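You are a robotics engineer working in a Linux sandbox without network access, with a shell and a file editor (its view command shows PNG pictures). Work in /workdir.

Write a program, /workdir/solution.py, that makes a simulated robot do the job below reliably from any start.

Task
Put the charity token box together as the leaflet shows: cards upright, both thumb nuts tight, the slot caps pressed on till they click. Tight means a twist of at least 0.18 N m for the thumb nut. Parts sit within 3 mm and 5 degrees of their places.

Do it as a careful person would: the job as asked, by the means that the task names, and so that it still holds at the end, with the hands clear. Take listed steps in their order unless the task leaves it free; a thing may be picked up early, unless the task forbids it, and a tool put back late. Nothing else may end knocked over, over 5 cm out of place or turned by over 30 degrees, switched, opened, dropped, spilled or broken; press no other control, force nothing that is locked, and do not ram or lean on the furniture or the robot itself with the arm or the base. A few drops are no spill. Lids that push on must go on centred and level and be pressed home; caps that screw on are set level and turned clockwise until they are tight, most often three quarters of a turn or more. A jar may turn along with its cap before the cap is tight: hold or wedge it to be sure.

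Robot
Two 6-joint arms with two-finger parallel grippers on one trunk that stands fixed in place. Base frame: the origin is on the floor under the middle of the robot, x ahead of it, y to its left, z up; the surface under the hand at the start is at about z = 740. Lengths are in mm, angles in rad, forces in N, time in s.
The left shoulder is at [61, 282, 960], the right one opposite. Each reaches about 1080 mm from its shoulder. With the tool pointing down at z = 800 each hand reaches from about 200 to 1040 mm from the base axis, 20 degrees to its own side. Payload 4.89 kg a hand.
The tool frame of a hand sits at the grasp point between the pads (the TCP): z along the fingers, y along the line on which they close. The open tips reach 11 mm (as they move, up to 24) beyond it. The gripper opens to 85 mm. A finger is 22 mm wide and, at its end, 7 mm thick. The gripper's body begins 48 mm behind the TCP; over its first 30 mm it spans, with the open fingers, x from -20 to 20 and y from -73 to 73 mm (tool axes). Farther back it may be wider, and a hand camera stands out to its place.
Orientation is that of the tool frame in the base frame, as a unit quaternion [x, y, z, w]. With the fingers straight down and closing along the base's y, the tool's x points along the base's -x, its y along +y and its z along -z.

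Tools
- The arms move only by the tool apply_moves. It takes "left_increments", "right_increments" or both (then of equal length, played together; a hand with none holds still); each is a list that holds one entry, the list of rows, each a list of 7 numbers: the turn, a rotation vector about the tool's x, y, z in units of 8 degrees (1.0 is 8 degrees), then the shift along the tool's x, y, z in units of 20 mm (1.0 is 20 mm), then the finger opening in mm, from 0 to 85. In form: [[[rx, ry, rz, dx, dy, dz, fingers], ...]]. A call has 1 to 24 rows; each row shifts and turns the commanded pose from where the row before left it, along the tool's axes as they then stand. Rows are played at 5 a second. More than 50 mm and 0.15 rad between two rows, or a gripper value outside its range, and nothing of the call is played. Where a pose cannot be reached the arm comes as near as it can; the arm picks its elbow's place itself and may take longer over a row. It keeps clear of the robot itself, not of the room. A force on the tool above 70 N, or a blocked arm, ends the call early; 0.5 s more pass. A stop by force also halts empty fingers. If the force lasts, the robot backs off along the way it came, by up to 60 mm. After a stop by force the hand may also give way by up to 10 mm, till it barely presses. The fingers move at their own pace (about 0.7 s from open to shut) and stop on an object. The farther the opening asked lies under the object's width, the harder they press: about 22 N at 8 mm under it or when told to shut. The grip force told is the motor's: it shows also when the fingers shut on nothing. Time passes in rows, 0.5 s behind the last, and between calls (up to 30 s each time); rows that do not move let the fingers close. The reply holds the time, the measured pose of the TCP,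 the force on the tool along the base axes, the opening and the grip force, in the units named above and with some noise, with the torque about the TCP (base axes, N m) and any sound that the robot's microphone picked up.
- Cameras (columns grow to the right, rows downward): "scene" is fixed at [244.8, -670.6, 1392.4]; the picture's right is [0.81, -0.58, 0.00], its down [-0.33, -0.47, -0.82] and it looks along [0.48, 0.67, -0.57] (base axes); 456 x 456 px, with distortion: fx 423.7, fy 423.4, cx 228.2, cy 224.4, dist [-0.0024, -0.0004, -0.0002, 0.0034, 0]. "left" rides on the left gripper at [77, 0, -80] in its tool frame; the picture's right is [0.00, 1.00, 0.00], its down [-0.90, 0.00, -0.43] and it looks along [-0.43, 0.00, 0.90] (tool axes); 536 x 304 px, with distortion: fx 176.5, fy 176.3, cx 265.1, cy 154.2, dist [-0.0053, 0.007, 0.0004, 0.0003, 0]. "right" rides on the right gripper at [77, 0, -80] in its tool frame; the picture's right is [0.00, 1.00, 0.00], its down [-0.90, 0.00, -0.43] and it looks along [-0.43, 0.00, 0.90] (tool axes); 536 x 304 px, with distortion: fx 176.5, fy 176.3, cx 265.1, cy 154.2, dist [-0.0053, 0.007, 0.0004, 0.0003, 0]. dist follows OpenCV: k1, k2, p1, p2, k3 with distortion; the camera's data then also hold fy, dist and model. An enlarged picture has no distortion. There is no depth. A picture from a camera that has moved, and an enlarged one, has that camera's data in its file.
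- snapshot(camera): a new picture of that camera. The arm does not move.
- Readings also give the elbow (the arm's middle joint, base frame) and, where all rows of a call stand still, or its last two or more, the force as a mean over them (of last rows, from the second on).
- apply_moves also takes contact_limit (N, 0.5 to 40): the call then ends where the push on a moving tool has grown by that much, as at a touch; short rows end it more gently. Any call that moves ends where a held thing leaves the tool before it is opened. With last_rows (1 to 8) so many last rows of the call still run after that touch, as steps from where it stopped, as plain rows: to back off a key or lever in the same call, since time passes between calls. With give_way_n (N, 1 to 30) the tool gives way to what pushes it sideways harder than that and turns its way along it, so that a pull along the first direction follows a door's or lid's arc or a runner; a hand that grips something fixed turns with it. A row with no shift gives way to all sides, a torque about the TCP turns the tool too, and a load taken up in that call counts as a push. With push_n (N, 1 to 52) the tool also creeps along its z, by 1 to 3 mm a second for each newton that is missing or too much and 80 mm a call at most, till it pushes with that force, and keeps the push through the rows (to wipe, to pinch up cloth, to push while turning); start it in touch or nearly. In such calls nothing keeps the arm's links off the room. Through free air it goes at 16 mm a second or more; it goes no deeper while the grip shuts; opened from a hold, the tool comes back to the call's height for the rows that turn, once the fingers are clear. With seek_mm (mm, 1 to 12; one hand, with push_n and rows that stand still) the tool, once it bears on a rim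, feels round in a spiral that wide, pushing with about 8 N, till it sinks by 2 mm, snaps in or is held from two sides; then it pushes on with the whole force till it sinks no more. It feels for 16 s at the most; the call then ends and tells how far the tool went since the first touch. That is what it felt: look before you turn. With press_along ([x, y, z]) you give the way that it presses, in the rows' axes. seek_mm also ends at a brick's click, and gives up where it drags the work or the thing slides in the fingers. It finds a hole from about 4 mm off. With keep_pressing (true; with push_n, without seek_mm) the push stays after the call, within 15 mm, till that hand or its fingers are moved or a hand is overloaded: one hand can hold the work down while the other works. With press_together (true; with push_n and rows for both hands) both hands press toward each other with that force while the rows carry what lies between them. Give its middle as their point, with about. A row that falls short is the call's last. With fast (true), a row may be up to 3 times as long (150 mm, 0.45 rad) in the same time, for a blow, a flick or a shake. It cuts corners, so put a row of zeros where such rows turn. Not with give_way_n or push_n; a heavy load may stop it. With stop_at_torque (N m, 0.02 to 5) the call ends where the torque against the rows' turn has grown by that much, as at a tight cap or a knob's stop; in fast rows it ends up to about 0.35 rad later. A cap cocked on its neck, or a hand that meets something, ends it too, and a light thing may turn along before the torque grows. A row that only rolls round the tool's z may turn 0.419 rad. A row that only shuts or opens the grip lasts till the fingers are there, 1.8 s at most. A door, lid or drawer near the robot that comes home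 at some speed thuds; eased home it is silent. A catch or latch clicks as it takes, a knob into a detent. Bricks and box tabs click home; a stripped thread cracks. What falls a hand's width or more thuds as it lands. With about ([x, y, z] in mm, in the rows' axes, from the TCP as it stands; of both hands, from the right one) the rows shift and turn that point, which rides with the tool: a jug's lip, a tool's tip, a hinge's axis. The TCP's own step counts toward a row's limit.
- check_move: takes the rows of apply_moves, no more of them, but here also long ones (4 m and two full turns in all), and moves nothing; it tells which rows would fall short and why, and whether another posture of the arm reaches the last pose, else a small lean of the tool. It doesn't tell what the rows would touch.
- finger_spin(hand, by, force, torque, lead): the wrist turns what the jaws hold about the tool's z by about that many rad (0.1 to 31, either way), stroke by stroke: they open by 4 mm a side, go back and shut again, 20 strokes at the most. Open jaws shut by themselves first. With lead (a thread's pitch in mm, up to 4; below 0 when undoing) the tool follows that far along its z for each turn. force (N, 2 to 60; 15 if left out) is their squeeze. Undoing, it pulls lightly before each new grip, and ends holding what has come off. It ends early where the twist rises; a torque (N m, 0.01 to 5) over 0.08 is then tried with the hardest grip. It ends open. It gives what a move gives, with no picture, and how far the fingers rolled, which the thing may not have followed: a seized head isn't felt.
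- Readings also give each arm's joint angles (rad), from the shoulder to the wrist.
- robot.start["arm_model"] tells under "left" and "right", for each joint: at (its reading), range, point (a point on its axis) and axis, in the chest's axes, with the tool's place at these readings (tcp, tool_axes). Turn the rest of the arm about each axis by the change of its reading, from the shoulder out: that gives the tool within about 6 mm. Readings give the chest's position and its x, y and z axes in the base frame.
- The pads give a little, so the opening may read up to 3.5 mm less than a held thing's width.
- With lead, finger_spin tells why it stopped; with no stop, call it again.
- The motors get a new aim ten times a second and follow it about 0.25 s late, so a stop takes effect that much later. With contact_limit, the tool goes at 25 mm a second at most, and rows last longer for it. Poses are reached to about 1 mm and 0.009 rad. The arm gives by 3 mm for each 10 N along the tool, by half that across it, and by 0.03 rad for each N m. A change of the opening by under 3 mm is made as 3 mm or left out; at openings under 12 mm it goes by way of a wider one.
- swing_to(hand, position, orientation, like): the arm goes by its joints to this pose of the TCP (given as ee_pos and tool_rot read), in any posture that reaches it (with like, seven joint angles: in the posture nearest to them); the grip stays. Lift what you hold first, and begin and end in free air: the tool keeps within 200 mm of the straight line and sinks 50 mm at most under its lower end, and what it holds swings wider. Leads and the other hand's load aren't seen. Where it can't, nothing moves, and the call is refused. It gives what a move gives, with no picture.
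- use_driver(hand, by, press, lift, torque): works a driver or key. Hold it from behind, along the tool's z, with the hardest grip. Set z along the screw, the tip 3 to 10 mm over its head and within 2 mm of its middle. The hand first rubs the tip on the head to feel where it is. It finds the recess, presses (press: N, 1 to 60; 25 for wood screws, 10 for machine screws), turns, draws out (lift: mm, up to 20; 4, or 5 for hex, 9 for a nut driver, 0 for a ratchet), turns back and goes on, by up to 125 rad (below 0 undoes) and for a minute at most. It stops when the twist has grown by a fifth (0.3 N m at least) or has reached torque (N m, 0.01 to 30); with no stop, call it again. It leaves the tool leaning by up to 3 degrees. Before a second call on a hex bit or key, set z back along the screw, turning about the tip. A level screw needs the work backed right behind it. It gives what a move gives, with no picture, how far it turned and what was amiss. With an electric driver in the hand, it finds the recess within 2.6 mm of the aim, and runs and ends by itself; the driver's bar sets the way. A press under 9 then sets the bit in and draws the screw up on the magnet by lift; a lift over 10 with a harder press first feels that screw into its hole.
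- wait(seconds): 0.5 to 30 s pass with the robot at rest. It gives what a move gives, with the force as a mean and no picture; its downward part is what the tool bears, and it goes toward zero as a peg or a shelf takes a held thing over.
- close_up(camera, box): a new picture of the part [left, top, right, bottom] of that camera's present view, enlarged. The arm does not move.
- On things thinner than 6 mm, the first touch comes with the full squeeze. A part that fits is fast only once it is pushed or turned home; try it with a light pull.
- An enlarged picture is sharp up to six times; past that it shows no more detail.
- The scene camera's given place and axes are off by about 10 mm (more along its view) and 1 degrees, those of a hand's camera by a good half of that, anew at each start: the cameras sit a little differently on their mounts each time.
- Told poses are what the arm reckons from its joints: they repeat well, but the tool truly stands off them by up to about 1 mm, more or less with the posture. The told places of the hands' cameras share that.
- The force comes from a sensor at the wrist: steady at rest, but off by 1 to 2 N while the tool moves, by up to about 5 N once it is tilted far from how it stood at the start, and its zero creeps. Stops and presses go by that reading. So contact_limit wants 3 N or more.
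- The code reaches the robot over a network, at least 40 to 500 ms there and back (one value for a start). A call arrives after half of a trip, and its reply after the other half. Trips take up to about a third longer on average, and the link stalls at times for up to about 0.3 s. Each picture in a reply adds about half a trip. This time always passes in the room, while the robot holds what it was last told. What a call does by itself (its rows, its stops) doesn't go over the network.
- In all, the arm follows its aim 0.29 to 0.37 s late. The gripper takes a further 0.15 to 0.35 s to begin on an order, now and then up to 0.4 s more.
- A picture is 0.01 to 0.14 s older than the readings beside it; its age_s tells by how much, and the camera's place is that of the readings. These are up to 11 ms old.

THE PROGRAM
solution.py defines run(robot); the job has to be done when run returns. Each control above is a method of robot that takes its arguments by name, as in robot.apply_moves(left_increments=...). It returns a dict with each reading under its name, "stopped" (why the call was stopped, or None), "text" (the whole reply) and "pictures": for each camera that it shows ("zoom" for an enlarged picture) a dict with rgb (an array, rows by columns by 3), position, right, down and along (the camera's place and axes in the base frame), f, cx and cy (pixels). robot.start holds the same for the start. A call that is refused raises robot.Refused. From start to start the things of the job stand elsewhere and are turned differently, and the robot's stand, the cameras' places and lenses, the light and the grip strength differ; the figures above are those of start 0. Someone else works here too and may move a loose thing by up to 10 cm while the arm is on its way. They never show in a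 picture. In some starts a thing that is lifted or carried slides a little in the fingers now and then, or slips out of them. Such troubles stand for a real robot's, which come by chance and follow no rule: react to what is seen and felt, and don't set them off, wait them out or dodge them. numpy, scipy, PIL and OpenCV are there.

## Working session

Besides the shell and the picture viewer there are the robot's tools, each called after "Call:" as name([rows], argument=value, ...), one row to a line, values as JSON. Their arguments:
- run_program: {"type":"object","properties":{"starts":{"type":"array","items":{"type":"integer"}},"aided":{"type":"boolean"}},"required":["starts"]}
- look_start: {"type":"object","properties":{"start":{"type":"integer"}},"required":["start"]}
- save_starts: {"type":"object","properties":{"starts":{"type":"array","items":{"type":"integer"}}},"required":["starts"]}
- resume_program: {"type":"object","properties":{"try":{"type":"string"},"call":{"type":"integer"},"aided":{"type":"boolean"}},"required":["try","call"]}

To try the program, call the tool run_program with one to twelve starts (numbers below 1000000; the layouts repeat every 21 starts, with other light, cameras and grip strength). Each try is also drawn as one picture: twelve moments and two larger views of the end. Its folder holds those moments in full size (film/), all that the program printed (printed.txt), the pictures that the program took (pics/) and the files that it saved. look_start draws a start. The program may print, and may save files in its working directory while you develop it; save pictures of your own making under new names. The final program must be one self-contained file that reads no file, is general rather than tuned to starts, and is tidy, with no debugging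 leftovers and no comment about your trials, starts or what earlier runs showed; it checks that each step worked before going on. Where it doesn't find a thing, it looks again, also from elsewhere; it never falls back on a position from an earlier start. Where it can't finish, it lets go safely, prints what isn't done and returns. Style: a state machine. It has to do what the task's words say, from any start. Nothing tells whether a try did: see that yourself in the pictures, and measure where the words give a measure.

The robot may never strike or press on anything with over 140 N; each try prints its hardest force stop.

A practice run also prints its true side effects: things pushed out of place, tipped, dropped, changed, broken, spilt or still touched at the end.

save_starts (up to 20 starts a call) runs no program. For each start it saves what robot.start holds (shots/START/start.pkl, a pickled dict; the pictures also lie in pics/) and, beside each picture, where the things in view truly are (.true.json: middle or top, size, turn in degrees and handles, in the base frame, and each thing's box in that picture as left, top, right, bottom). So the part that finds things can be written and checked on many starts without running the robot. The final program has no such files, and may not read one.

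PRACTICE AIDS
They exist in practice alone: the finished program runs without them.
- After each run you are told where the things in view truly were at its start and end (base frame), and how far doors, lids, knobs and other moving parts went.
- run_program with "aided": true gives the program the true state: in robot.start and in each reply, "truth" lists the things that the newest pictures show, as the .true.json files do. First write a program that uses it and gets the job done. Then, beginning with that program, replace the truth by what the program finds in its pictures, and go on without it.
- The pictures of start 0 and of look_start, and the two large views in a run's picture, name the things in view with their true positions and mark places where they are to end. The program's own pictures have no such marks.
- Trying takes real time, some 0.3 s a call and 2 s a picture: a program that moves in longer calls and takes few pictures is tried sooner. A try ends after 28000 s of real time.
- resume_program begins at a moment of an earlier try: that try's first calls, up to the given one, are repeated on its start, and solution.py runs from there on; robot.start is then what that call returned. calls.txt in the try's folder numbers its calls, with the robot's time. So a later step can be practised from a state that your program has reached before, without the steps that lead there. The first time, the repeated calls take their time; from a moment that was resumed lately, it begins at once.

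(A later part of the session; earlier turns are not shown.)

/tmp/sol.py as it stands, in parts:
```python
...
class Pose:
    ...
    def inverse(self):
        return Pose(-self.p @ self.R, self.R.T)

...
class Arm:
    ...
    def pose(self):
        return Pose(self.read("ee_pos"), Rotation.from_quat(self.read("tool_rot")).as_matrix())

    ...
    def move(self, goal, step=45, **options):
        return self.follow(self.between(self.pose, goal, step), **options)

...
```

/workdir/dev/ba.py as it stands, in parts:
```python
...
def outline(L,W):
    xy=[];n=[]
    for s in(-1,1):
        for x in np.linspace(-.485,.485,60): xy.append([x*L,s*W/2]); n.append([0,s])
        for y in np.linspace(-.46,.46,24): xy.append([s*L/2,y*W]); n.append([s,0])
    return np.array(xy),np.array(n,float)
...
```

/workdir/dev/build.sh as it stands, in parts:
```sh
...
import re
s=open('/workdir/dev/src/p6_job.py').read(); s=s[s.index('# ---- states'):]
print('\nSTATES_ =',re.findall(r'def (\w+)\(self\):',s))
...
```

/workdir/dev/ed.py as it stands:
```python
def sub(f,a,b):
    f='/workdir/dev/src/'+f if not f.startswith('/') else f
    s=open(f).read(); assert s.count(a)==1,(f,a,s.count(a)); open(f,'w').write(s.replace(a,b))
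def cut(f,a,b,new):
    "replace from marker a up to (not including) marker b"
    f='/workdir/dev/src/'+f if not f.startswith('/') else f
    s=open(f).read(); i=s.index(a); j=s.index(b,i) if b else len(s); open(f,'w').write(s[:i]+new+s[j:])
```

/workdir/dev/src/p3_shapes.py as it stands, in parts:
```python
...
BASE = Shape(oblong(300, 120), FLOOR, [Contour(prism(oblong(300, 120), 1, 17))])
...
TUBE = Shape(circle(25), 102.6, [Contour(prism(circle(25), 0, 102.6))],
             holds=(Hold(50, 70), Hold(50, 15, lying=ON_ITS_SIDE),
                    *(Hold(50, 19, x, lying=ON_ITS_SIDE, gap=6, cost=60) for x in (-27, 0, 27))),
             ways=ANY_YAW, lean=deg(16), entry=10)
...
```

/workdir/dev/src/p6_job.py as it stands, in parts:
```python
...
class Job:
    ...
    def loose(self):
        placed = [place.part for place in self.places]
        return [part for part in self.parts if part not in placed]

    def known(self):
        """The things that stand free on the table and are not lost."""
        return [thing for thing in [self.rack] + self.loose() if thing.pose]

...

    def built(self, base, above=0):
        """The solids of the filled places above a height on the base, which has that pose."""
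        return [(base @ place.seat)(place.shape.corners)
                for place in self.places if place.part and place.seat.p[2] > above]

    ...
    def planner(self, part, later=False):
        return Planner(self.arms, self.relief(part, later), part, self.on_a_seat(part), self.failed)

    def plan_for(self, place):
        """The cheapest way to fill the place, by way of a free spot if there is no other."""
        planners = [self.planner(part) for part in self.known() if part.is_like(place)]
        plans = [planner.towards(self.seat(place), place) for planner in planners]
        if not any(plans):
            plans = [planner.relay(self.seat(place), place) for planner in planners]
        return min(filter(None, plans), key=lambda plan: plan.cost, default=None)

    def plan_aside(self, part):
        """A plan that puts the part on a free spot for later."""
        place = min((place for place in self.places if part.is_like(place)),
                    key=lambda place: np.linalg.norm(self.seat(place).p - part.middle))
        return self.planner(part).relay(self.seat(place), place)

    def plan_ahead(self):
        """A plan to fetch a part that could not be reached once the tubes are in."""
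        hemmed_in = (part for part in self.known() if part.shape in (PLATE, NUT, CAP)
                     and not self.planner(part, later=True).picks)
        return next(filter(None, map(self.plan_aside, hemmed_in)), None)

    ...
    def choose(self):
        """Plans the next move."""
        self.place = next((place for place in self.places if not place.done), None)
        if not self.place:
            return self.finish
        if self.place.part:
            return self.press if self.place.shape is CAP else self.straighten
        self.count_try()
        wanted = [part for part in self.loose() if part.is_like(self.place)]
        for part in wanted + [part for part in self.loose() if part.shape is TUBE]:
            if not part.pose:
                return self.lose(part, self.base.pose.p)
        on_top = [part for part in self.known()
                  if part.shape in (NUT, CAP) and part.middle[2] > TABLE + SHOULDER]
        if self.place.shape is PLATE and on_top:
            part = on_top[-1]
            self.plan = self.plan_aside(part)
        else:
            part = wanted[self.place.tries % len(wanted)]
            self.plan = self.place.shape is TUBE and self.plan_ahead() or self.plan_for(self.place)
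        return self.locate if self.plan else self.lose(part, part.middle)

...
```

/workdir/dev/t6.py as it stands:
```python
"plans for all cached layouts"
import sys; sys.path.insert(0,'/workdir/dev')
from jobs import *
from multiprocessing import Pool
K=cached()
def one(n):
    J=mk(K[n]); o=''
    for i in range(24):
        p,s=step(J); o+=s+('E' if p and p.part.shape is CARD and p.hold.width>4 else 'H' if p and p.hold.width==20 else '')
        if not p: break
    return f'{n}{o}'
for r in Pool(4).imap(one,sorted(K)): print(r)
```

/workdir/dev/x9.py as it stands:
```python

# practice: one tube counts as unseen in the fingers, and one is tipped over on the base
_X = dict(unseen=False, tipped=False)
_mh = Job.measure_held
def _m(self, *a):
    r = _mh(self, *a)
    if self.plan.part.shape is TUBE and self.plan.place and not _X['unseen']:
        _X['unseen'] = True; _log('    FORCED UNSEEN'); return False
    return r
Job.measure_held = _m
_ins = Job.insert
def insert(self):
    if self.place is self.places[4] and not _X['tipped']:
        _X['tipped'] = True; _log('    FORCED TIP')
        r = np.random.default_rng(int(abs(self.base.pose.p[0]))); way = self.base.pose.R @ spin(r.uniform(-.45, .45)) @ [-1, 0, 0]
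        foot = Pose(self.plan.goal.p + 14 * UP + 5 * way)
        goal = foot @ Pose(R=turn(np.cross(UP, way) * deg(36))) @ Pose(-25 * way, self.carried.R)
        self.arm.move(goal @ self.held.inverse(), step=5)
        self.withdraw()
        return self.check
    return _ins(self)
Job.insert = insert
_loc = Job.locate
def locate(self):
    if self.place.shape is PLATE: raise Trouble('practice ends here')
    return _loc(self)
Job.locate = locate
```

Call:
run_program(starts=[1044,0,3,10], aided=true)

```text
start 1044: the program ran to its end; ended at 2236 s after 838 calls; force stops 0; side effects: none; picture: runs/026_start1044/film.png
truly, at the start (base frame, mm): token tube middle [1056.0, 397.0, 791.0], turned 20.0 degrees; token tube middle [835.0, 309.0, 791.0], turned 82.0 degrees; token tube middle [870.0, 399.0, 791.0], turned 31.0 degrees; top plate middle [886.0, 205.0, 746.0], turned 1.0 degrees; blue cause card middle [918.0, -288.0, 770.0], turned 3.0 degrees; yellow cause card middle [920.0, -330.0, 770.0], turned 3.0 degrees; red cause card middle [915.0, -246.0, 770.0], turned 3.0 degrees; thumb nut middle [746.0, -182.0, 748.0], turned 106.0 degrees; thumb nut middle [710.0, -235.0, 748.0], turned 60.0 degrees; blue slot cap middle [764.0, -449.0, 749.0], turned -41.0 degrees; yellow slot cap middle [834.0, -235.0, 749.0], turned -19.0 degrees; red slot cap middle [760.0, 15.0, 749.0], turned -42.0 degrees; card rack middle [918.0, -288.0, 748.0], turned -87.0 degrees; token box base middle [885.0, -28.0, 809.0], turned -95.0 degrees
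truly, at the end (base frame, mm): token tube middle [884.0, -46.0, 799.0], turned -30.0 degrees; token tube middle [898.0, -98.0, 810.0], turned 74.0 degrees; token tube middle [1134.0, 80.0, 765.0], turned 163.0 degrees; top plate middle [886.0, 205.0, 746.0], turned 1.0 degrees; blue cause card middle [843.0, 43.0, 783.0], turned -95.0 degrees; yellow cause card middle [837.0, -23.0, 783.0], turned 85.0 degrees; red cause card middle [831.0, -93.0, 783.0], turned 85.0 degrees; thumb nut middle [746.0, -182.0, 748.0], turned 106.0 degrees; thumb nut middle [710.0, -235.0, 748.0], turned 60.0 degrees; blue slot cap middle [764.0, -449.0, 749.0], turned -41.0 degrees; yellow slot cap middle [834.0, -235.0, 749.0], turned -19.0 degrees; red slot cap middle [760.0, 15.0, 749.0], turned -42.0 degrees
Can't go on: all tries at the tube behind the yellow card have failed
Not done: the tube behind the yellow card is not in its place; the tube behind the blue card is not in its place; the top plate is not in its place; the left thumb nut is not in its place; the right thumb nut is not in its place; the blue cap is not in its place; the yellow cap is not in its place; the red cap is not in its place.

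start 0: the program ran to its end; ended at 849 s after 429 calls; force stops 0; side effects: none; picture: runs/026_start0/film.png
truly, at the start (base frame, mm): token tube middle [716.0, 369.0, 791.0], turned 16.0 degrees; token tube middle [913.0, 356.0, 791.0], turned -124.0 degrees; token tube middle [791.0, 441.0, 791.0], turned -11.0 degrees; top plate middle [773.0, 216.0, 746.0], turned -3.0 degrees; blue cause card middle [950.0, -248.0, 770.0], turned 28.0 degrees; yellow cause card middle [969.0, -285.0, 770.0], turned 28.0 degrees; red cause card middle [930.0, -211.0, 770.0], turned 28.0 degrees; thumb nut middle [842.0, -332.0, 748.0], turned -1.0 degrees; thumb nut middle [691.0, -64.0, 748.0], turned -151.0 degrees; blue slot cap middle [725.0, -210.0, 749.0], turned 37.0 degrees; yellow slot cap middle [933.0, -121.0, 749.0], turned 63.0 degrees; red slot cap middle [769.0, -434.0, 749.0], turned -8.0 degrees; token box base middle [797.0, 7.0, 809.0], turned -90.0 degrees
truly, at the end (base frame, mm): token tube middle [816.0, -61.0, 809.0], turned -45.0 degrees; token tube middle [815.0, 8.0, 809.0], turned -11.0 degrees; token tube middle [815.0, 76.0, 809.0], turned 97.0 degrees; top plate middle [773.0, 216.0, 746.0], turned -3.0 degrees; blue cause card middle [749.0, 75.0, 783.0], turned -90.0 degrees; yellow cause card middle [754.0, 7.0, 783.0], turned 90.0 degrees; red cause card middle [754.0, -61.0, 783.0], turned 89.0 degrees; thumb nut middle [842.0, -332.0, 748.0], turned -1.0 degrees; thumb nut middle [691.0, -64.0, 748.0], turned -151.0 degrees; blue slot cap middle [725.0, -210.0, 749.0], turned 37.0 degrees; yellow slot cap middle [933.0, -121.0, 749.0], turned 63.0 degrees; red slot cap middle [769.0, -434.0, 749.0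], turned -8.0 degrees
Can't go on: practice ends here
Not done: the top plate is not in its place; the left thumb nut is not in its place; the right thumb nut is not in its place; the blue cap is not in its place; the yellow cap is not in its place; the red cap is not in its place.

start 3: the program ran to its end; ended at 725 s after 337 calls; force stops 0; side effects: none; picture: runs/026_start3/film.png
truly, at the start (base frame, mm): token tube middle [790.0, 352.0, 791.0], turned 73.0 degrees; token tube middle [931.0, 276.0, 791.0], turned 36.0 degrees; token tube middle [761.0, 257.0, 791.0], turned -92.0 degrees; top plate middle [803.0, 171.0, 746.0], turned 0.0 degrees; blue cause card middle [846.0, -315.0, 770.0], turned -35.0 degrees; yellow cause card middle [822.0, -350.0, 770.0], turned -35.0 degrees; red cause card middle [870.0, -281.0, 770.0], turned -35.0 degrees; thumb nut middle [640.0, -390.0, 748.0], turned -16.0 degrees; thumb nut middle [700.0, -215.0, 748.0], turned -179.0 degrees; blue slot cap middle [954.0, -113.0, 749.0], turned 103.0 degrees; yellow slot cap middle [696.0, -130.0, 749.0], turned 78.0 degrees; red slot cap middle [721.0, -346.0, 749.0], turned -177.0 degrees
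truly, at the end (base frame, mm): token tube middle [844.0, -35.0, 809.0], turned -70.0 degrees; token tube middle [846.0, 34.0, 809.0], turned -89.0 degrees; token tube middle [840.0, -103.0, 809.0], turned -127.0 degrees; top plate middle [803.0, 171.0, 746.0], turned 0.0 degrees; blue cause card middle [784.0, 36.0, 783.0], turned -93.0 degrees; yellow cause card middle [782.0, -33.0, 783.0], turned 88.0 degrees; red cause card middle [779.0, -101.0, 783.0], turned 88.0 degrees; thumb nut middle [640.0, -390.0, 748.0], turned -16.0 degrees; thumb nut middle [700.0, -215.0, 748.0], turned -179.0 degrees; blue slot cap middle [983.0, -128.0, 749.0], turned 148.0 degrees; yellow slot cap middle [696.0, -130.0, 749.0], turned 78.0 degrees; red slot cap middle [721.0, -346.0, 749.0], turned -177.0 degrees
Can't go on: practice ends here
Not done: the top plate is not in its place; the left thumb nut is not in its place; the right thumb nut is not in its place; the blue cap is not in its place; the yellow cap is not in its place; the red cap is not in its place.

start 10: the program ran to its end; ended at 976 s after 497 calls; force stops 5, the hardest at 78 N; side effects: none; picture: runs/026_start10/film.png
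truly, at the start (base frame, mm): token tube middle [963.0, 465.0, 791.0], turned -84.0 degrees; token tube middle [714.0, 586.0, 791.0], turned 78.0 degrees; token tube middle [653.0, 468.0, 791.0], turned 56.0 degrees; top plate middle [865.0, 387.0, 746.0], turned 2.0 degrees; blue cause card middle [825.0, -77.0, 770.0], turned 21.0 degrees; yellow cause card middle [840.0, -116.0, 770.0], turned 21.0 degrees; red cause card middle [810.0, -38.0, 770.0], turned 21.0 degrees; thumb nut middle [674.0, -94.0, 748.0], turned 149.0 degrees; thumb nut middle [988.0, -30.0, 748.0], turned -91.0 degrees; blue slot cap middle [928.0, 93.0, 749.0], turned 62.0 degrees; yellow slot cap middle [638.0, 125.0, 749.0], turned -50.0 degrees; red slot cap middle [963.0, -174.0, 749.0], turned 143.0 degrees; card rack middle [825.0, -77.0, 748.0], turned -69.0 degrees
truly, at the end (base frame, mm): token tube middle [796.0, 230.0, 809.0], turned -133.0 degrees; token tube middle [800.0, 162.0, 809.0], turned -158.0 degrees; token tube middle [803.0, 93.0, 809.0], turned -5.0 degrees; top plate middle [865.0, 387.0, 746.0], turned 2.0 degrees; blue cause card middle [730.0, 227.0, 783.0], turned -87.0 degrees; yellow cause card middle [738.0, 159.0, 783.0], turned 93.0 degrees; red cause card middle [742.0, 91.0, 783.0], turned -86.0 degrees; thumb nut middle [674.0, -94.0, 748.0], turned 149.0 degrees; thumb nut middle [988.0, -30.0, 748.0], turned -91.0 degrees; blue slot cap middle [928.0, 93.0, 749.0], turned 62.0 degrees; yellow slot cap middle [638.0, 125.0, 749.0], turned -50.0 degrees; red slot cap middle [963.0, -174.0, 749.0], turned 143.0 degrees
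Can't go on: practice ends here
Not done: the top plate is not in its place; the left thumb nut is not in its place; the right thumb nut is not in its place; the blue cap is not in its place; the yellow cap is not in its place; the red cap is not in its place.
```

```bash
cd /workdir; for s in 0 3 10; do echo "#### $s"; sed -n '/FORCED UNSEEN/,$p' runs/026_start$s/log.txt | grep -E "FORCED|==|FALLEN|MOVED|UNSEEN|TRUTH|overload|70 N|above|stopped|thud" | grep -v TOUCH | cut -c1-210 | head -40; done
```

```text
#### 0
    FORCED UNSEEN
== tube behind the red card from [716.17 369.03 740.01] left lean 0/0 w 50 cost 7 cpu 1.1
    #161 apply_moves t=277.6 [] p=[710.9, 253.5, 879.1] F=[0.2, -0.4, 1.0] T=[0.05, 0.04, 0.0] op=38.5 stopped in row 8 (left hand): the held thing left the tool; the commanded pose is now the measured one
    TRUTH TUBE clear [('toke', [710.0, 301.0, 791.0], 3.0, 0), ('toke', [913.0, 356.0, 791.0], -124.0, 0), ('toke', [791.0, 441.0, 791.0], -11.0, 0)]
    FALLEN TUBE clear #175 near [715.43 307.87 740.  ] sup=0.92 mid=[710.29 301.05 791.3 ] tilt 0 cpu 1.0 TRUE-est=[-0.3 -0.  -0.3] yaw0.0 tilt0
== tube behind the red card from [710.29 301.05 740.  ] left lean 0/0 w 50 cost 7 cpu 1.1
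== tube behind the yellow card from [791.52 441.65 740.  ] left lean 0/0 w 50 cost 8 cpu 1.0
    FORCED TIP
== NOPLAN tube behind the yellow card cpu 0.0
    TRUTH TUBE clear [('toke', [815.0, -61.0, 809.0], -43.0, 0), ('toke', [913.0, 356.0, 791.0], -124.0, 0), ('toke', [811.0, 59.0, 794.0], 4.0, 90)]
    FALLEN TUBE clear #245 near [816.33  66.   740.  ] sup=0.98 mid=[810.66  59.1  794.37] tilt 90 cpu 1.6 TRUE-est=[ 0.3 -0.1 -0.4] yaw0.0 tilt90
== tube behind the yellow card from [913.48 355.68 740.  ] left lean 0/0 w 50 cost 8 cpu 1.0
== NOPLAN tube behind the yellow card cpu 0.0
    TRUTH TUBE clear [('toke', [816.0, -61.0, 809.0], -45.0, 0), ('toke', [974.0, 37.0, 765.0], -162.0, 90), ('toke', [775.0, 92.0, 790.0], 154.0, 99)]
    FALLEN TUBE clear #297 near [773.63 114.27 740.  ] sup=0.78 mid=[775.26  91.46 791.15] tilt 82 cpu 1.2 TRUE-est=[-0.3  0.5 -1.1] yaw-0.0 tilt99
== NOPLAN tube behind the yellow card cpu 0.9
    TRUTH TUBE clear [('toke', [816.0, -61.0, 809.0], -45.0, 0), ('toke', [974.0, 37.0, 765.0], -162.0, 90), ('toke', [775.0, 92.0, 790.0], 154.0, 99)]
    FALLEN TUBE clear #318 near [980.79  36.74 740.  ] sup=0.96 mid=[974.14  37.19 764.97] tilt 90 cpu 1.3 TRUE-est=[-0.1 -0.2  0. ] yaw-0.0 tilt90
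== RELAY TUBE clear to [660.  -11.3] tilt 90 from [957.91  85.85 764.97] left lean 22/10 w 50 cost 38 cpu 2.9
    TRUTH TUBE clear [('toke', [816.0, -61.0, 809.0], -45.0, 0), ('toke', [660.0, 39.0, 765.0], 0.0, 90), ('toke', [775.0, 92.0, 790.0], 154.0, 99)]
    FALLEN TUBE clear #355 near [652.11  38.28 740.  ] sup=1.00 mid=[659.87  39.46 765.  ] tilt 90 cpu 1.2 TRUE-est=[ 0.1 -0.5  0. ] yaw0.0 tilt90
== RELAY TUBE clear to [660.  20.] tilt 0 from [660.17  90.76 765.  ] left lean 40/50 w 50 cost 52 cpu 1.7
== tube behind the yellow card from [660.    19.43 740.  ] left lean 0/0 w 50 cost 8 cpu 1.2
    MOVED TUBE clear [773.63 142.53 783.64] -> [776.94 142.22 783.64] tilt 82 TRUE-est=[-0.9  0.5 -1.1] yaw-0.0 tilt99
== RELAY TUBE clear to [660.  20.] tilt 0 from [776.94 142.22 783.64] left lean 51/45 w 50 cost 126 cpu 1.2
== tube behind the blue card from [659.88  20.27 740.  ] left lean 0/0 w 50 cost 8 cpu 1.0
== top plate from [773.35 215.96 740.05] left lean 0/0 w 61 cost 35 cpu 0.1
#### 3
    FORCED UNSEEN
== tube behind the red card from [761.99 257.11 740.  ] left lean 10/10 w 50 cost 17 cpu 1.3
== tube behind the yellow card from [790.34 352.88 740.01] left lean 0/0 w 50 cost 12 cpu 1.0
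    FORCED TIP
== NOPLAN tube behind the yellow card cpu 0.0
    TRUTH TUBE clear [('toke', [847.0, -3.0, 794.0], -9.0, 90), ('toke', [931.0, 276.0, 791.0], 36.0, 0), ('toke', [840.0, -102.0, 809.0], -124.0, 0)]
    FALLEN TUBE clear #186 near [861.4  -11.78 740.  ] sup=0.98 mid=[846.91  -2.67 794.58] tilt 90 cpu 1.2 TRUE-est=[ 0.1 -0.3 -0.6] yaw0.0 tilt90
== tube behind the yellow card from [931.76 277.34 740.01] left lean 0/0 w 50 cost 12 cpu 1.1
    TRUTH TUBE clear [('toke', [846.0, 21.0, 794.0], -10.0, 90), ('toke', [934.0, -84.0, 765.0], 175.0, 90), ('toke', [840.0, -103.0, 809.0], -127.0, 0)]
    MOVED CAP blue [ 954.64 -112.49  740.  ] -> [ 983.44 -127.33  740.  ] tilt 0 TRUE-est=[-0.4 -0.7 -0.5] yaw-0.0 tilt0
    FALLEN TUBE clear #222 near [938.63 -88.68 740.  ] sup=0.87 mid=[934.38 -83.86 764.99] tilt 90 cpu 1.5 TRUE-est=[-0.4 -0.1  0. ] yaw-0.0 tilt90
== RELAY TUBE clear to [700.  -31.3] tilt 90 from [838.97 -53.35 794.25] right lean 5/0 w 50 cost 18 cpu 3.1
    TRUTH TUBE clear [('toke', [698.0, 42.0, 765.0], 0.0, 90), ('toke', [934.0, -84.0, 765.0], 175.0, 90), ('toke', [840.0, -103.0, 809.0], -127.0, 0)]
    FALLEN TUBE clear #259 near [675.63  19.01 740.  ] sup=0.99 mid=[698.42  41.56 765.  ] tilt 90 cpu 1.2 TRUE-est=[-0.4  0.4  0. ] yaw-0.0 tilt90
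== RELAY TUBE clear to [700.  60.] tilt 0 from [698.84  -9.74 765.  ] left lean 55/35 w 50 cost 52 cpu 1.7
== tube behind the yellow card from [700.42  59.96 740.  ] right lean 0/0 w 50 cost 8 cpu 1.1
== RELAY TUBE clear to [700.  60.] tilt 0 from [939.8  -32.94 764.99] right lean 50/40 w 50 cost 151 cpu 1.1
== tube behind the blue card from [700.14  60.49 740.  ] left lean 0/0 w 50 cost 8 cpu 1.0
== RELAY PLATE white to [700. 100.] tilt 0 from [803.41 170.81 740.08] left lean 0/0 w 20 cost 44 cpu 0.1
#### 10
    FORCED UNSEEN
== tube behind the red card from [653.02 468.11 740.01] left lean 0/0 w 50 cost 7 cpu 1.0
== tube behind the yellow card from [714.46 586.77 740.  ] left lean 0/0 w 50 cost 7 cpu 0.8
    FORCED TIP
== NOPLAN tube behind the yellow card cpu 0.0
    TRUTH TUBE clear [('toke', [963.0, 465.0, 791.0], -84.0, 0), ('toke', [796.0, 207.0, 794.0], 2.0, 90), ('toke', [804.0, 93.0, 809.0], 0.0, 0)]
    FALLEN TUBE clear #197 near [802.63 213.77 740.  ] sup=0.97 mid=[796.29 207.55 793.76] tilt 90 cpu 1.1 TRUE-est=[-0.3 -0.6  0.2] yaw0.0 tilt90
== tube behind the yellow card from [963.53 466.67 740.  ] left lean 0/0 w 50 cost 10 cpu 0.9
== NOPLAN tube behind the yellow card cpu 0.0
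    TRUTH TUBE clear [('toke', [812.0, 151.0, 794.0], -130.0, 90), ('toke', [766.0, 242.0, 793.0], -8.0, 91), ('toke', [805.0, 92.0, 809.0], -6.0, 0)]
    FALLEN TUBE clear #250 near [846.57 123.56 740.  ] sup=0.37 mid=[815.16 110.43 792.76] tilt 65 cpu 1.3 TRUE-est=[-10.2 -18.4  16.2] yaw-0.0 tilt0
    FALLEN TUBE clear #257 near [765.33 260.8  740.  ] sup=0.43 mid=[761.15 242.   793.68] tilt 91 cpu 1.4 TRUE-est=[ 4.9  0.  -0.7] yaw0.0 tilt91
    FALLEN TUBE clear #264 near [579.96 218.76 740.  ] sup=0.05 mid=[538.21 218.35 764.97] tilt 90 cpu 1.0 TRUE-est=[227.8  23.6  28. ] yaw0.0 tilt91
    TRUTH TUBE clear [('toke', [812.0, 151.0, 794.0], -130.0, 90), ('toke', [766.0, 242.0, 793.0], -8.0, 91), ('toke', [805.0, 92.0, 809.0], -6.0, 0)]
    FALLEN TUBE clear #288 near [834.22 134.03 740.  ] sup=0.64 mid=[798.82 161.63 793.56] tilt 90 cpu 1.0 TRUE-est=[ 13.2 -10.6   0.4] yaw-0.0 tilt90
== RELAY TUBE clear to [ 680.  -271.3] tilt 90 from [797.88 156.28 793.42] left lean 8/0 w 50 cost 79 cpu 1.4
    TRUTH TUBE clear [('toke', [812.0, 151.0, 794.0], -130.0, 90), ('toke', [766.0, 242.0, 793.0], -8.0, 91), ('toke', [805.0, 92.0, 809.0], -6.0, 0)]
    FALLEN TUBE clear #316 near [764.61 252.42 740.  ] sup=0.82 mid=[766.12 241.42 793.54] tilt 91 cpu 1.2 TRUE-est=[-0.1  0.6 -0.5] yaw0.0 tilt91
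== RELAY TUBE clear to [ 680.  -271.3] tilt 90 from [759.33 194.38 793.47] right lean 13/10 w 50 cost 25 cpu 2.6
    TRUTH TUBE clear [('toke', [812.0, 151.0, 794.0], -130.0, 90), ('toke', [766.0, 242.0, 793.0], -8.0, 91), ('toke', [805.0, 92.0, 809.0], -6.0, 0)]
    FALLEN TUBE clear #345 near [826.37 138.88 740.  ] sup=0.93 mid=[811.38 151.22 793.76] tilt 90 cpu 1.1 TRUE-est=[ 0.6 -0.2  0.2] yaw-0.0 tilt90
== RELAY TUBE clear to [660.   0.] tilt 0 from [758.97 190.63 794.66] left lean 62/30 w 50 cost 90 cpu 1.5
== tube behind the yellow card from [660.65  -0.07 740.  ] left lean 0/0 w 50 cost 8 cpu 1.0
    MOVED TUBE clear [850.94 118.56 793.86] -> [849.34 115.52 793.86] tilt 90 TRUE-est=[ 0.3 -0.4  0.2] yaw0.0 tilt90
    #380 apply_moves t=704.8 [] p=[805.4, 161.4, 889.2] F=[-1.1, -0.3, 5.8] T=[0.04, 0.16, -0.01] op=49.6 stops so far: 1, the hardest at 71 N | stopped in row 11 (left hand): the force on the tool passed its l
    #387 apply_moves t=728.6 [] p=[805.7, 161.4, 888.6] F=[-1.5, -0.5, 4.8] T=[0.09, 0.09, 0.0] op=50.0 stops so far: 2, the hardest at 78 N | stopped in row 7 (left hand): the force on the tool passed its limi
    #394 apply_moves t=752.4 [] p=[805.6, 162.6, 888.0] F=[-1.3, -0.5, 3.9] T=[-0.06, -0.11, -0.04] op=50.8 stops so far: 3, the hardest at 78 N | stopped in row 6 (left hand): the force on the tool passed its 
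    #401 apply_moves t=776.0 [] p=[806.5, 160.9, 887.5] F=[-2.0, -0.4, 7.4] T=[0.03, 0.11, 0.0] op=51.1 stops so far: 4, the hardest at 78 N | stopped in row 6 (left hand): the force on the tool passed its limi
    #408 apply_moves t=799.7 [] p=[804.7, 162.1, 887.5] F=[-2.3, -0.1, 7.2] T=[0.08, 0.12, -0.02] op=51.1 stops so far: 5, the hardest at 78 N | stopped in row 6 (left hand): the force on the tool passed its li
== tube behind the yellow card from [660.51  -0.11 740.  ] left lean 0/0 w 50 cost 8 cpu 1.0
    MOVED TUBE clear [660.51  -0.11 740.  ] -> [657.48   2.99 740.  ] tilt 0 TRUE-est=[-0.5  0.  -0.3] yaw-0.0 tilt0
== NOPLAN tube behind the blue card cpu 0.8
    TRUTH TUBE clear [('toke', [1025.0, 267.0, 765.0], 9.0, 90), ('toke', [800.0, 162.0, 809.0], -158.0, 0), ('toke', [803.0, 93.0, 809.0], -5.0, 0)]
    FALLEN TUBE clear #455 near [1033.72  264.88  740.  ] sup=0.95 mid=[1024.95  266.89  765.  ] tilt 90 cpu 1.3 TRUE-est=[0.  0.1 0. ] yaw0.0 tilt90
== RELAY TUBE clear to [660.   0.] tilt 0 from [1032.89  216.2   765.  ] left lean 41/55 w 50 cost 128 cpu 1.0
== tube behind the blue card from [660.07   0.29 740.  ] left lean 0/0 w 50 cost 7 cpu 0.8
== top plate from [864.33 386.78 740.04] left lean 15/15 w 61 cost 46 cpu 0.0
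```

```bash
cd /workdir; s=1044; sed -n '/FORCED TIP/,$p' runs/026_start$s/log.txt | grep -E "FORCED|==|FALLEN|MOVED|UNSEEN|TRUTH|overload|70 N|above|stopped|thud" | grep -v TOUCH | cut -c1-230 | head -30
```

```text
    FORCED TIP
== NOPLAN tube behind the yellow card cpu 0.0
    TRUTH TUBE clear [('toke', [1056.0, 397.0, 791.0], 20.0, 0), ('toke', [897.0, -98.0, 809.0], 74.0, 0), ('toke', [882.0, 19.0, 794.0], 12.0, 90)]
    FALLEN TUBE clear #205 near [894.01  20.13 740.  ] sup=0.82 mid=[882.14  19.28 795.28] tilt 90 cpu 1.4 TRUE-est=[-0.1 -0.3 -1.3] yaw0.0 tilt90
== RELAY TUBE clear to [ 740. -100.] tilt 0 from [1056.76  397.27  740.  ] left lean 25/25 w 50 cost 32 cpu 1.5
== tube behind the yellow card from [740.02 -99.99 740.  ] right lean 10/10 w 50 cost 18 cpu 1.2
    TRUTH TUBE clear [('toke', [884.0, -46.0, 799.0], -30.0, 71), ('toke', [898.0, -98.0, 810.0], 74.0, 0), ('toke', [1134.0, 80.0, 765.0], 163.0, 90)]
    FALLEN TUBE clear #257 near [900.21 -46.62 740.  ] sup=0.92 mid=[883.84 -46.01 799.81] tilt 70 cpu 1.0 TRUE-est=[ 0.2  0.  -0.8] yaw-0.0 tilt71
== NOPLAN tube behind the yellow card cpu 1.1
    TRUTH TUBE clear [('toke', [884.0, -46.0, 799.0], -30.0, 71), ('toke', [898.0, -98.0, 810.0], 74.0, 0), ('toke', [1134.0, 80.0, 765.0], 163.0, 90)]
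    FALLEN TUBE clear #277 near [902.18 -45.73 740.  ] sup=0.92 mid=[883.62 -46.11 800.39] tilt 69 cpu 1.1 TRUE-est=[ 0.4  0.1 -1.4] yaw0.0 tilt71
== NOPLAN tube behind the yellow card cpu 1.1
    TRUTH TUBE clear [('toke', [884.0, -46.0, 799.0], -30.0, 71), ('toke', [898.0, -98.0, 810.0], 74.0, 0), ('toke', [1134.0, 80.0, 765.0], 163.0, 90)]
    FALLEN TUBE clear #298 near [903.09 -45.54 740.  ] sup=0.95 mid=[883.81 -46.14 800.01] tilt 69 cpu 1.1 TRUE-est=[ 0.2  0.1 -1. ] yaw-0.0 tilt71
== NOPLAN tube behind the yellow card cpu 1.1
    TRUTH TUBE clear [('toke', [884.0, -46.0, 799.0], -30.0, 71), ('toke', [898.0, -98.0, 810.0], 74.0, 0), ('toke', [1134.0, 80.0, 765.0], 163.0, 90)]
    FALLEN TUBE clear #319 near [899.63 -48.34 740.  ] sup=0.93 mid=[883.81 -46.05 800.38] tilt 69 cpu 1.0 TRUE-est=[ 0.2  0.1 -1.4] yaw-0.0 tilt71
== NOPLAN tube behind the yellow card cpu 1.1
    TRUTH TUBE clear [('toke', [884.0, -46.0, 799.0], -30.0, 71), ('toke', [898.0, -98.0, 810.0], 74.0, 0), ('toke', [1134.0, 80.0, 765.0], 163.0, 90)]
    FALLEN TUBE clear #339 near [903.12 -46.03 740.  ] sup=0.95 mid=[883.76 -46.02 799.99] tilt 69 cpu 1.1 TRUE-est=[ 0.2  0.  -1. ] yaw0.0 tilt71
== NOPLAN tube behind the yellow card cpu 1.1
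    TRUTH TUBE clear [('toke', [884.0, -46.0, 799.0], -30.0, 71), ('toke', [898.0, -98.0, 810.0], 74.0, 0), ('toke', [1134.0, 80.0, 765.0], 163.0, 90)]
    FALLEN TUBE clear #367 near [903.69 -45.4  740.  ] sup=0.93 mid=[883.8  -45.76 799.97] tilt 69 cpu 1.1 TRUE-est=[ 0.2 -0.2 -1. ] yaw-0.0 tilt71
== NOPLAN tube behind the yellow card cpu 1.1
    TRUTH TUBE clear [('toke', [884.0, -46.0, 799.0], -30.0, 71), ('toke', [898.0, -98.0, 810.0], 74.0, 0), ('toke', [1134.0, 80.0, 765.0], 163.0, 90)]
    FALLEN TUBE clear #388 near [902.94 -45.98 740.  ] sup=0.95 mid=[883.79 -45.94 800.03] tilt 69 cpu 1.0 TRUE-est=[ 0.2 -0.1 -1. ] yaw0.0 tilt71
== NOPLAN tube behind the yellow card cpu 1.1
    TRUTH TUBE clear [('toke', [884.0, -46.0, 799.0], -30.0, 71), ('toke', [898.0, -98.0, 810.0], 74.0, 0), ('toke', [1134.0, 80.0, 765.0], 163.0, 90)]
    FALLEN TUBE clear #408 near [902.38 -45.81 740.  ] sup=0.94 mid=[884.09 -45.96 799.22] tilt 70 cpu 1.0 TRUE-est=[-0.1 -0.  -0.2] yaw-0.0 tilt71
== NOPLAN tube behind the yellow card cpu 1.1
```

```bash
cd /workdir/dev; cat > e6.py <<'E'
from ed import *
cut('p6_job.py','        on_top = [part for part in self.known()','        return self.locate if self.plan','''        on_the_box = [part for part in self.loose() if part.pose and self.on_the_box(part)]
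        if strays := [part for part in on_the_box if part not in wanted]:
            part = strays[-1]
            self.plan = self.plan_aside(part)
        else:
            wanted = on_the_box or wanted
            part = wanted[self.place.tries % len(wanted)]
            self.plan = self.place.shape is TUBE and self.plan_ahead() or self.plan_with(wanted)
''')
cut('p6_job.py','    def plan_for(','        plans = [planner.towards','''    def plan_with(self, parts):
        """The cheapest way to fill the place with one of the parts, if need be by a free spot."""
        place, planners = self.place, [self.planner(part) for part in parts]
''')
sub('p6_job.py','''    def built(self''','''    def on_the_box(self, part):
        points = (self.base.pose.inverse() @ part.pose)(part.shape.points)
        return np.all(abs(points[:, :2]) < BASE.outline.max(axis=0) - 8, axis=1).any()

    def built(self''')
sub('p6_job.py','"""Plans the next move."""','"""Plans the next move; what lies loose on the box is dealt with first."""')
E
python3 e6.py; grep -n "plan_for" src/* *.py | grep -v "^final\|^e[0-9]"; python3 t6.py | grep -c "=> finish"; ./build.sh dev/x9.py
```

```text
20
1849
STATES_ = ['survey', 'calibrate', 'take_stock', 'choose', 'locate', 'inspect', 'scan', 'search', 'pick', 'carry', 'set_down', 'align', 'insert', 'tighten', 'unscrew', 'check', 'straighten', 'press', 'reverse_plate', 'finish']
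```

Call:
run_program(starts=[1044,0,3,10,7,18], aided=true)

```text
start 1044: the program ran to its end; ended at 1051 s after 455 calls; force stops 0; side effects: none; picture: runs/027_start1044/film.png
truly, at the start (base frame, mm): token tube middle [1056.0, 397.0, 791.0], turned 20.0 degrees; token tube middle [835.0, 309.0, 791.0], turned 82.0 degrees; token tube middle [870.0, 399.0, 791.0], turned 31.0 degrees; top plate middle [886.0, 205.0, 746.0], turned 1.0 degrees; blue cause card middle [918.0, -288.0, 770.0], turned 3.0 degrees; yellow cause card middle [920.0, -330.0, 770.0], turned 3.0 degrees; red cause card middle [915.0, -246.0, 770.0], turned 3.0 degrees; thumb nut middle [746.0, -182.0, 748.0], turned 106.0 degrees; thumb nut middle [710.0, -235.0, 748.0], turned 60.0 degrees; blue slot cap middle [764.0, -449.0, 749.0], turned -41.0 degrees; yellow slot cap middle [834.0, -235.0, 749.0], turned -19.0 degrees; red slot cap middle [760.0, 15.0, 749.0], turned -42.0 degrees; card rack middle [918.0, -288.0, 748.0], turned -87.0 degrees; token box base middle [885.0, -28.0, 809.0], turned -95.0 degrees
truly, at the end (base frame, mm): token tube middle [903.0, -31.0, 809.0], turned -44.0 degrees; token tube middle [897.0, -98.0, 809.0], turned 71.0 degrees; token tube middle [908.0, 38.0, 809.0], turned 60.0 degrees; top plate middle [886.0, 205.0, 746.0], turned 1.0 degrees; blue cause card middle [847.0, 43.0, 783.0], turned -94.0 degrees; yellow cause card middle [841.0, -24.0, 783.0], turned 84.0 degrees; red cause card middle [835.0, -93.0, 783.0], turned 84.0 degrees; thumb nut middle [728.0, -193.0, 748.0], turned 70.0 degrees; thumb nut middle [710.0, -235.0, 748.0], turned 60.0 degrees; blue slot cap middle [764.0, -449.0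, 749.0], turned -41.0 degrees; yellow slot cap middle [834.0, -235.0, 749.0], turned -19.0 degrees; red slot cap middle [760.0, 15.0, 749.0], turned -42.0 degrees
Can't go on: practice ends here
Not done: the top plate is not in its place; the left thumb nut is not in its place; the right thumb nut is not in its place; the blue cap is not in its place; the yellow cap is not in its place; the red cap is not in its place.

start 0: the program ran to its end; ended at 647 s after 327 calls; force stops 0; side effects: none; picture: runs/027_start0/film.png
truly, at the start (base frame, mm): token tube middle [716.0, 369.0, 791.0], turned 16.0 degrees; token tube middle [913.0, 356.0, 791.0], turned -124.0 degrees; token tube middle [791.0, 441.0, 791.0], turned -11.0 degrees; top plate middle [773.0, 216.0, 746.0], turned -3.0 degrees; blue cause card middle [950.0, -248.0, 770.0], turned 28.0 degrees; yellow cause card middle [969.0, -285.0, 770.0], turned 28.0 degrees; red cause card middle [930.0, -211.0, 770.0], turned 28.0 degrees; thumb nut middle [842.0, -332.0, 748.0], turned -1.0 degrees; thumb nut middle [691.0, -64.0, 748.0], turned -151.0 degrees; blue slot cap middle [725.0, -210.0, 749.0], turned 37.0 degrees; yellow slot cap middle [933.0, -121.0, 749.0], turned 63.0 degrees; red slot cap middle [769.0, -434.0, 749.0], turned -8.0 degrees; token box base middle [797.0, 7.0, 809.0], turned -90.0 degrees
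truly, at the end (base frame, mm): token tube middle [816.0, -60.0, 809.0], turned -43.0 degrees; token tube middle [815.0, 7.0, 809.0], turned 174.0 degrees; token tube middle [815.0, 76.0, 809.0], turned 107.0 degrees; top plate middle [773.0, 216.0, 746.0], turned -3.0 degrees; blue cause card middle [753.0, 75.0, 783.0], turned -90.0 degrees; yellow cause card middle [753.0, 7.0, 783.0], turned 90.0 degrees; red cause card middle [753.0, -62.0, 783.0], turned 90.0 degrees; thumb nut middle [842.0, -332.0, 748.0], turned -1.0 degrees; thumb nut middle [691.0, -64.0, 748.0], turned -151.0 degrees; blue slot cap middle [725.0, -210.0, 749.0], turned 37.0 degrees; yellow slot cap middle [933.0, -121.0, 749.0], turned 63.0 degrees; red slot cap middle [769.0, -434.0, 749.0], turned -8.0 degrees
Can't go on: practice ends here
Not done: the top plate is not in its place; the left thumb nut is not in its place; the right thumb nut is not in its place; the blue cap is not in its place; the yellow cap is not in its place; the red cap is not in its place.

start 3: the program ran to its end; ended at 617 s after 293 calls; force stops 0; side effects: none; picture: runs/027_start3/film.png
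truly, at the start (base frame, mm): token tube middle [790.0, 352.0, 791.0], turned 73.0 degrees; token tube middle [931.0, 276.0, 791.0], turned 36.0 degrees; token tube middle [761.0, 257.0, 791.0], turned -92.0 degrees; top plate middle [803.0, 171.0, 746.0], turned 0.0 degrees; blue cause card middle [846.0, -315.0, 770.0], turned -35.0 degrees; yellow cause card middle [822.0, -350.0, 770.0], turned -35.0 degrees; red cause card middle [870.0, -281.0, 770.0], turned -35.0 degrees; thumb nut middle [640.0, -390.0, 748.0], turned -16.0 degrees; thumb nut middle [700.0, -215.0, 748.0], turned -179.0 degrees; blue slot cap middle [954.0, -113.0, 749.0], turned 103.0 degrees; yellow slot cap middle [696.0, -130.0, 749.0], turned 78.0 degrees; red slot cap middle [721.0, -346.0, 749.0], turned -177.0 degrees
truly, at the end (base frame, mm): token tube middle [840.0, -103.0, 809.0], turned 34.0 degrees; token tube middle [843.0, -34.0, 809.0], turned -20.0 degrees; token tube middle [846.0, 33.0, 809.0], turned -163.0 degrees; top plate middle [803.0, 171.0, 746.0], turned 0.0 degrees; blue cause card middle [785.0, 36.0, 783.0], turned -93.0 degrees; yellow cause card middle [781.0, -33.0, 783.0], turned 88.0 degrees; red cause card middle [779.0, -101.0, 783.0], turned 88.0 degrees; thumb nut middle [640.0, -390.0, 748.0], turned -16.0 degrees; thumb nut middle [700.0, -215.0, 748.0], turned -179.0 degrees; blue slot cap middle [954.0, -113.0, 749.0], turned 103.0 degrees; yellow slot cap middle [696.0, -130.0, 749.0], turned 78.0 degrees; red slot cap middle [721.0, -346.0, 749.0], turned -177.0 degrees
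Can't go on: practice ends here
Not done: the top plate is not in its place; the left thumb nut is not in its place; the right thumb nut is not in its place; the blue cap is not in its place; the yellow cap is not in its place; the red cap is not in its place.

start 10: the program ran to its end; ended at 525 s after 291 calls; force stops 0; side effects: none; picture: runs/027_start10/film.png
truly, at the start (base frame, mm): token tube middle [963.0, 465.0, 791.0], turned -84.0 degrees; token tube middle [714.0, 586.0, 791.0], turned 78.0 degrees; token tube middle [653.0, 468.0, 791.0], turned 56.0 degrees; top plate middle [865.0, 387.0, 746.0], turned 2.0 degrees; blue cause card middle [825.0, -77.0, 770.0], turned 21.0 degrees; yellow cause card middle [840.0, -116.0, 770.0], turned 21.0 degrees; red cause card middle [810.0, -38.0, 770.0], turned 21.0 degrees; thumb nut middle [674.0, -94.0, 748.0], turned 149.0 degrees; thumb nut middle [988.0, -30.0, 748.0], turned -91.0 degrees; blue slot cap middle [928.0, 93.0, 749.0], turned 62.0 degrees; yellow slot cap middle [638.0, 125.0, 749.0], turned -50.0 degrees; red slot cap middle [963.0, -174.0, 749.0], turned 143.0 degrees; card rack middle [825.0, -77.0, 748.0], turned -69.0 degrees
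truly, at the end (base frame, mm): token tube middle [802.0, 161.0, 809.0], turned -155.0 degrees; token tube middle [800.0, 228.0, 809.0], turned 144.0 degrees; token tube middle [805.0, 93.0, 809.0], turned -5.0 degrees; top plate middle [865.0, 387.0, 746.0], turned 2.0 degrees; blue cause card middle [739.0, 228.0, 783.0], turned -88.0 degrees; yellow cause card middle [741.0, 159.0, 783.0], turned 92.0 degrees; red cause card middle [744.0, 91.0, 783.0], turned -88.0 degrees; thumb nut middle [674.0, -94.0, 748.0], turned 149.0 degrees; thumb nut middle [988.0, -30.0, 748.0], turned -91.0 degrees; blue slot cap middle [928.0, 93.0, 749.0], turned 62.0 degrees; yellow slot cap middle [638.0, 125.0, 749.0], turned -50.0 degrees; red slot cap middle [963.0, -174.0, 749.0], turned 143.0 degrees
Can't go on: practice ends here
Not done: the top plate is not in its place; the left thumb nut is not in its place; the right thumb nut is not in its place; the blue cap is not in its place; the yellow cap is not in its place; the red cap is not in its place.

start 7: the program ran to its end; ended at 574 s after 318 calls; force stops 0; side effects: none; picture: runs/027_start7/film.png
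truly, at the start (base frame, mm): token tube middle [710.0, 25.0, 791.0], turned 98.0 degrees; token tube middle [1045.0, 290.0, 791.0], turned -101.0 degrees; token tube middle [814.0, 390.0, 791.0], turned 150.0 degrees; top plate middle [843.0, 192.0, 746.0], turned -1.0 degrees; blue cause card middle [825.0, -302.0, 770.0], turned -26.0 degrees; yellow cause card middle [807.0, -339.0, 770.0], turned -26.0 degrees; red cause card middle [843.0, -264.0, 770.0], turned -26.0 degrees; thumb nut middle [695.0, -126.0, 748.0], turned -28.0 degrees; thumb nut middle [933.0, -175.0, 748.0], turned 82.0 degrees; blue slot cap middle [696.0, -509.0, 749.0], turned -124.0 degrees; yellow slot cap middle [900.0, -528.0, 749.0], turned -18.0 degrees; red slot cap middle [1012.0, -38.0, 749.0], turned 40.0 degrees; card rack middle [825.0, -302.0, 748.0], turned -116.0 degrees
truly, at the end (base frame, mm): token tube middle [846.0, -129.0, 809.0], turned 107.0 degrees; token tube middle [854.0, -61.0, 809.0], turned -92.0 degrees; token tube middle [861.0, 7.0, 809.0], turned -50.0 degrees; top plate middle [843.0, 192.0, 746.0], turned -1.0 degrees; blue cause card middle [800.0, 13.0, 783.0], turned -97.0 degrees; yellow cause card middle [792.0, -55.0, 783.0], turned 84.0 degrees; red cause card middle [785.0, -123.0, 783.0], turned 83.0 degrees; thumb nut middle [695.0, -126.0, 748.0], turned -28.0 degrees; thumb nut middle [933.0, -175.0, 748.0], turned 82.0 degrees; blue slot cap middle [696.0, -509.0, 749.0], turned -124.0 degrees; yellow slot cap middle [900.0, -528.0, 749.0], turned -18.0 degrees; red slot cap middle [700.0, -280.0, 749.0], turned 0.0 degrees
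Can't go on: practice ends here
Not done: the top plate is not in its place; the left thumb nut is not in its place; the right thumb nut is not in its place; the blue cap is not in its place; the yellow cap is not in its place; the red cap is not in its place.

start 18: the program ran to its end; ended at 676 s after 329 calls; force stops 0; side effects: none; picture: runs/027_start18/film.png
truly, at the start (base frame, mm): token tube middle [778.0, 434.0, 791.0], turned 62.0 degrees; token tube middle [1000.0, -50.0, 791.0], turned -29.0 degrees; token tube middle [1019.0, 243.0, 791.0], turned -83.0 degrees; top plate middle [797.0, 219.0, 746.0], turned 10.0 degrees; blue cause card middle [790.0, -255.0, 770.0], turned 6.0 degrees; yellow cause card middle [795.0, -297.0, 770.0], turned 6.0 degrees; red cause card middle [786.0, -213.0, 770.0], turned 6.0 degrees; thumb nut middle [708.0, -102.0, 748.0], turned -31.0 degrees; thumb nut middle [1005.0, -178.0, 748.0], turned 53.0 degrees; blue slot cap middle [806.0, -446.0, 749.0], turned 116.0 degrees; yellow slot cap middle [920.0, -307.0, 749.0], turned 54.0 degrees; red slot cap middle [685.0, -25.0, 749.0], turned 154.0 degrees; card rack middle [790.0, -255.0, 748.0], turned -84.0 degrees; token box base middle [821.0, -27.0, 809.0], turned -89.0 degrees
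truly, at the end (base frame, mm): token tube middle [845.0, -94.0, 809.0], turned 23.0 degrees; token tube middle [849.0, -25.0, 809.0], turned -14.0 degrees; token tube middle [852.0, 42.0, 809.0], turned 37.0 degrees; top plate middle [797.0, 219.0, 746.0], turned 10.0 degrees; blue cause card middle [787.0, 47.0, 783.0], turned -94.0 degrees; yellow cause card middle [787.0, -22.0, 783.0], turned 86.0 degrees; red cause card middle [783.0, -89.0, 783.0], turned -94.0 degrees; thumb nut middle [708.0, -102.0, 748.0], turned -31.0 degrees; thumb nut middle [1005.0, -178.0, 748.0], turned 53.0 degrees; blue slot cap middle [806.0, -446.0, 749.0], turned 116.0 degrees; yellow slot cap middle [920.0, -307.0, 749.0], turned 54.0 degrees; red slot cap middle [685.0, -25.0, 749.0], turned 154.0 degrees
Can't go on: practice ends here
Not done: the top plate is not in its place; the left thumb nut is not in its place; the right thumb nut is not in its place; the blue cap is not in its place; the yellow cap is not in its place; the red cap is not in its place.
```

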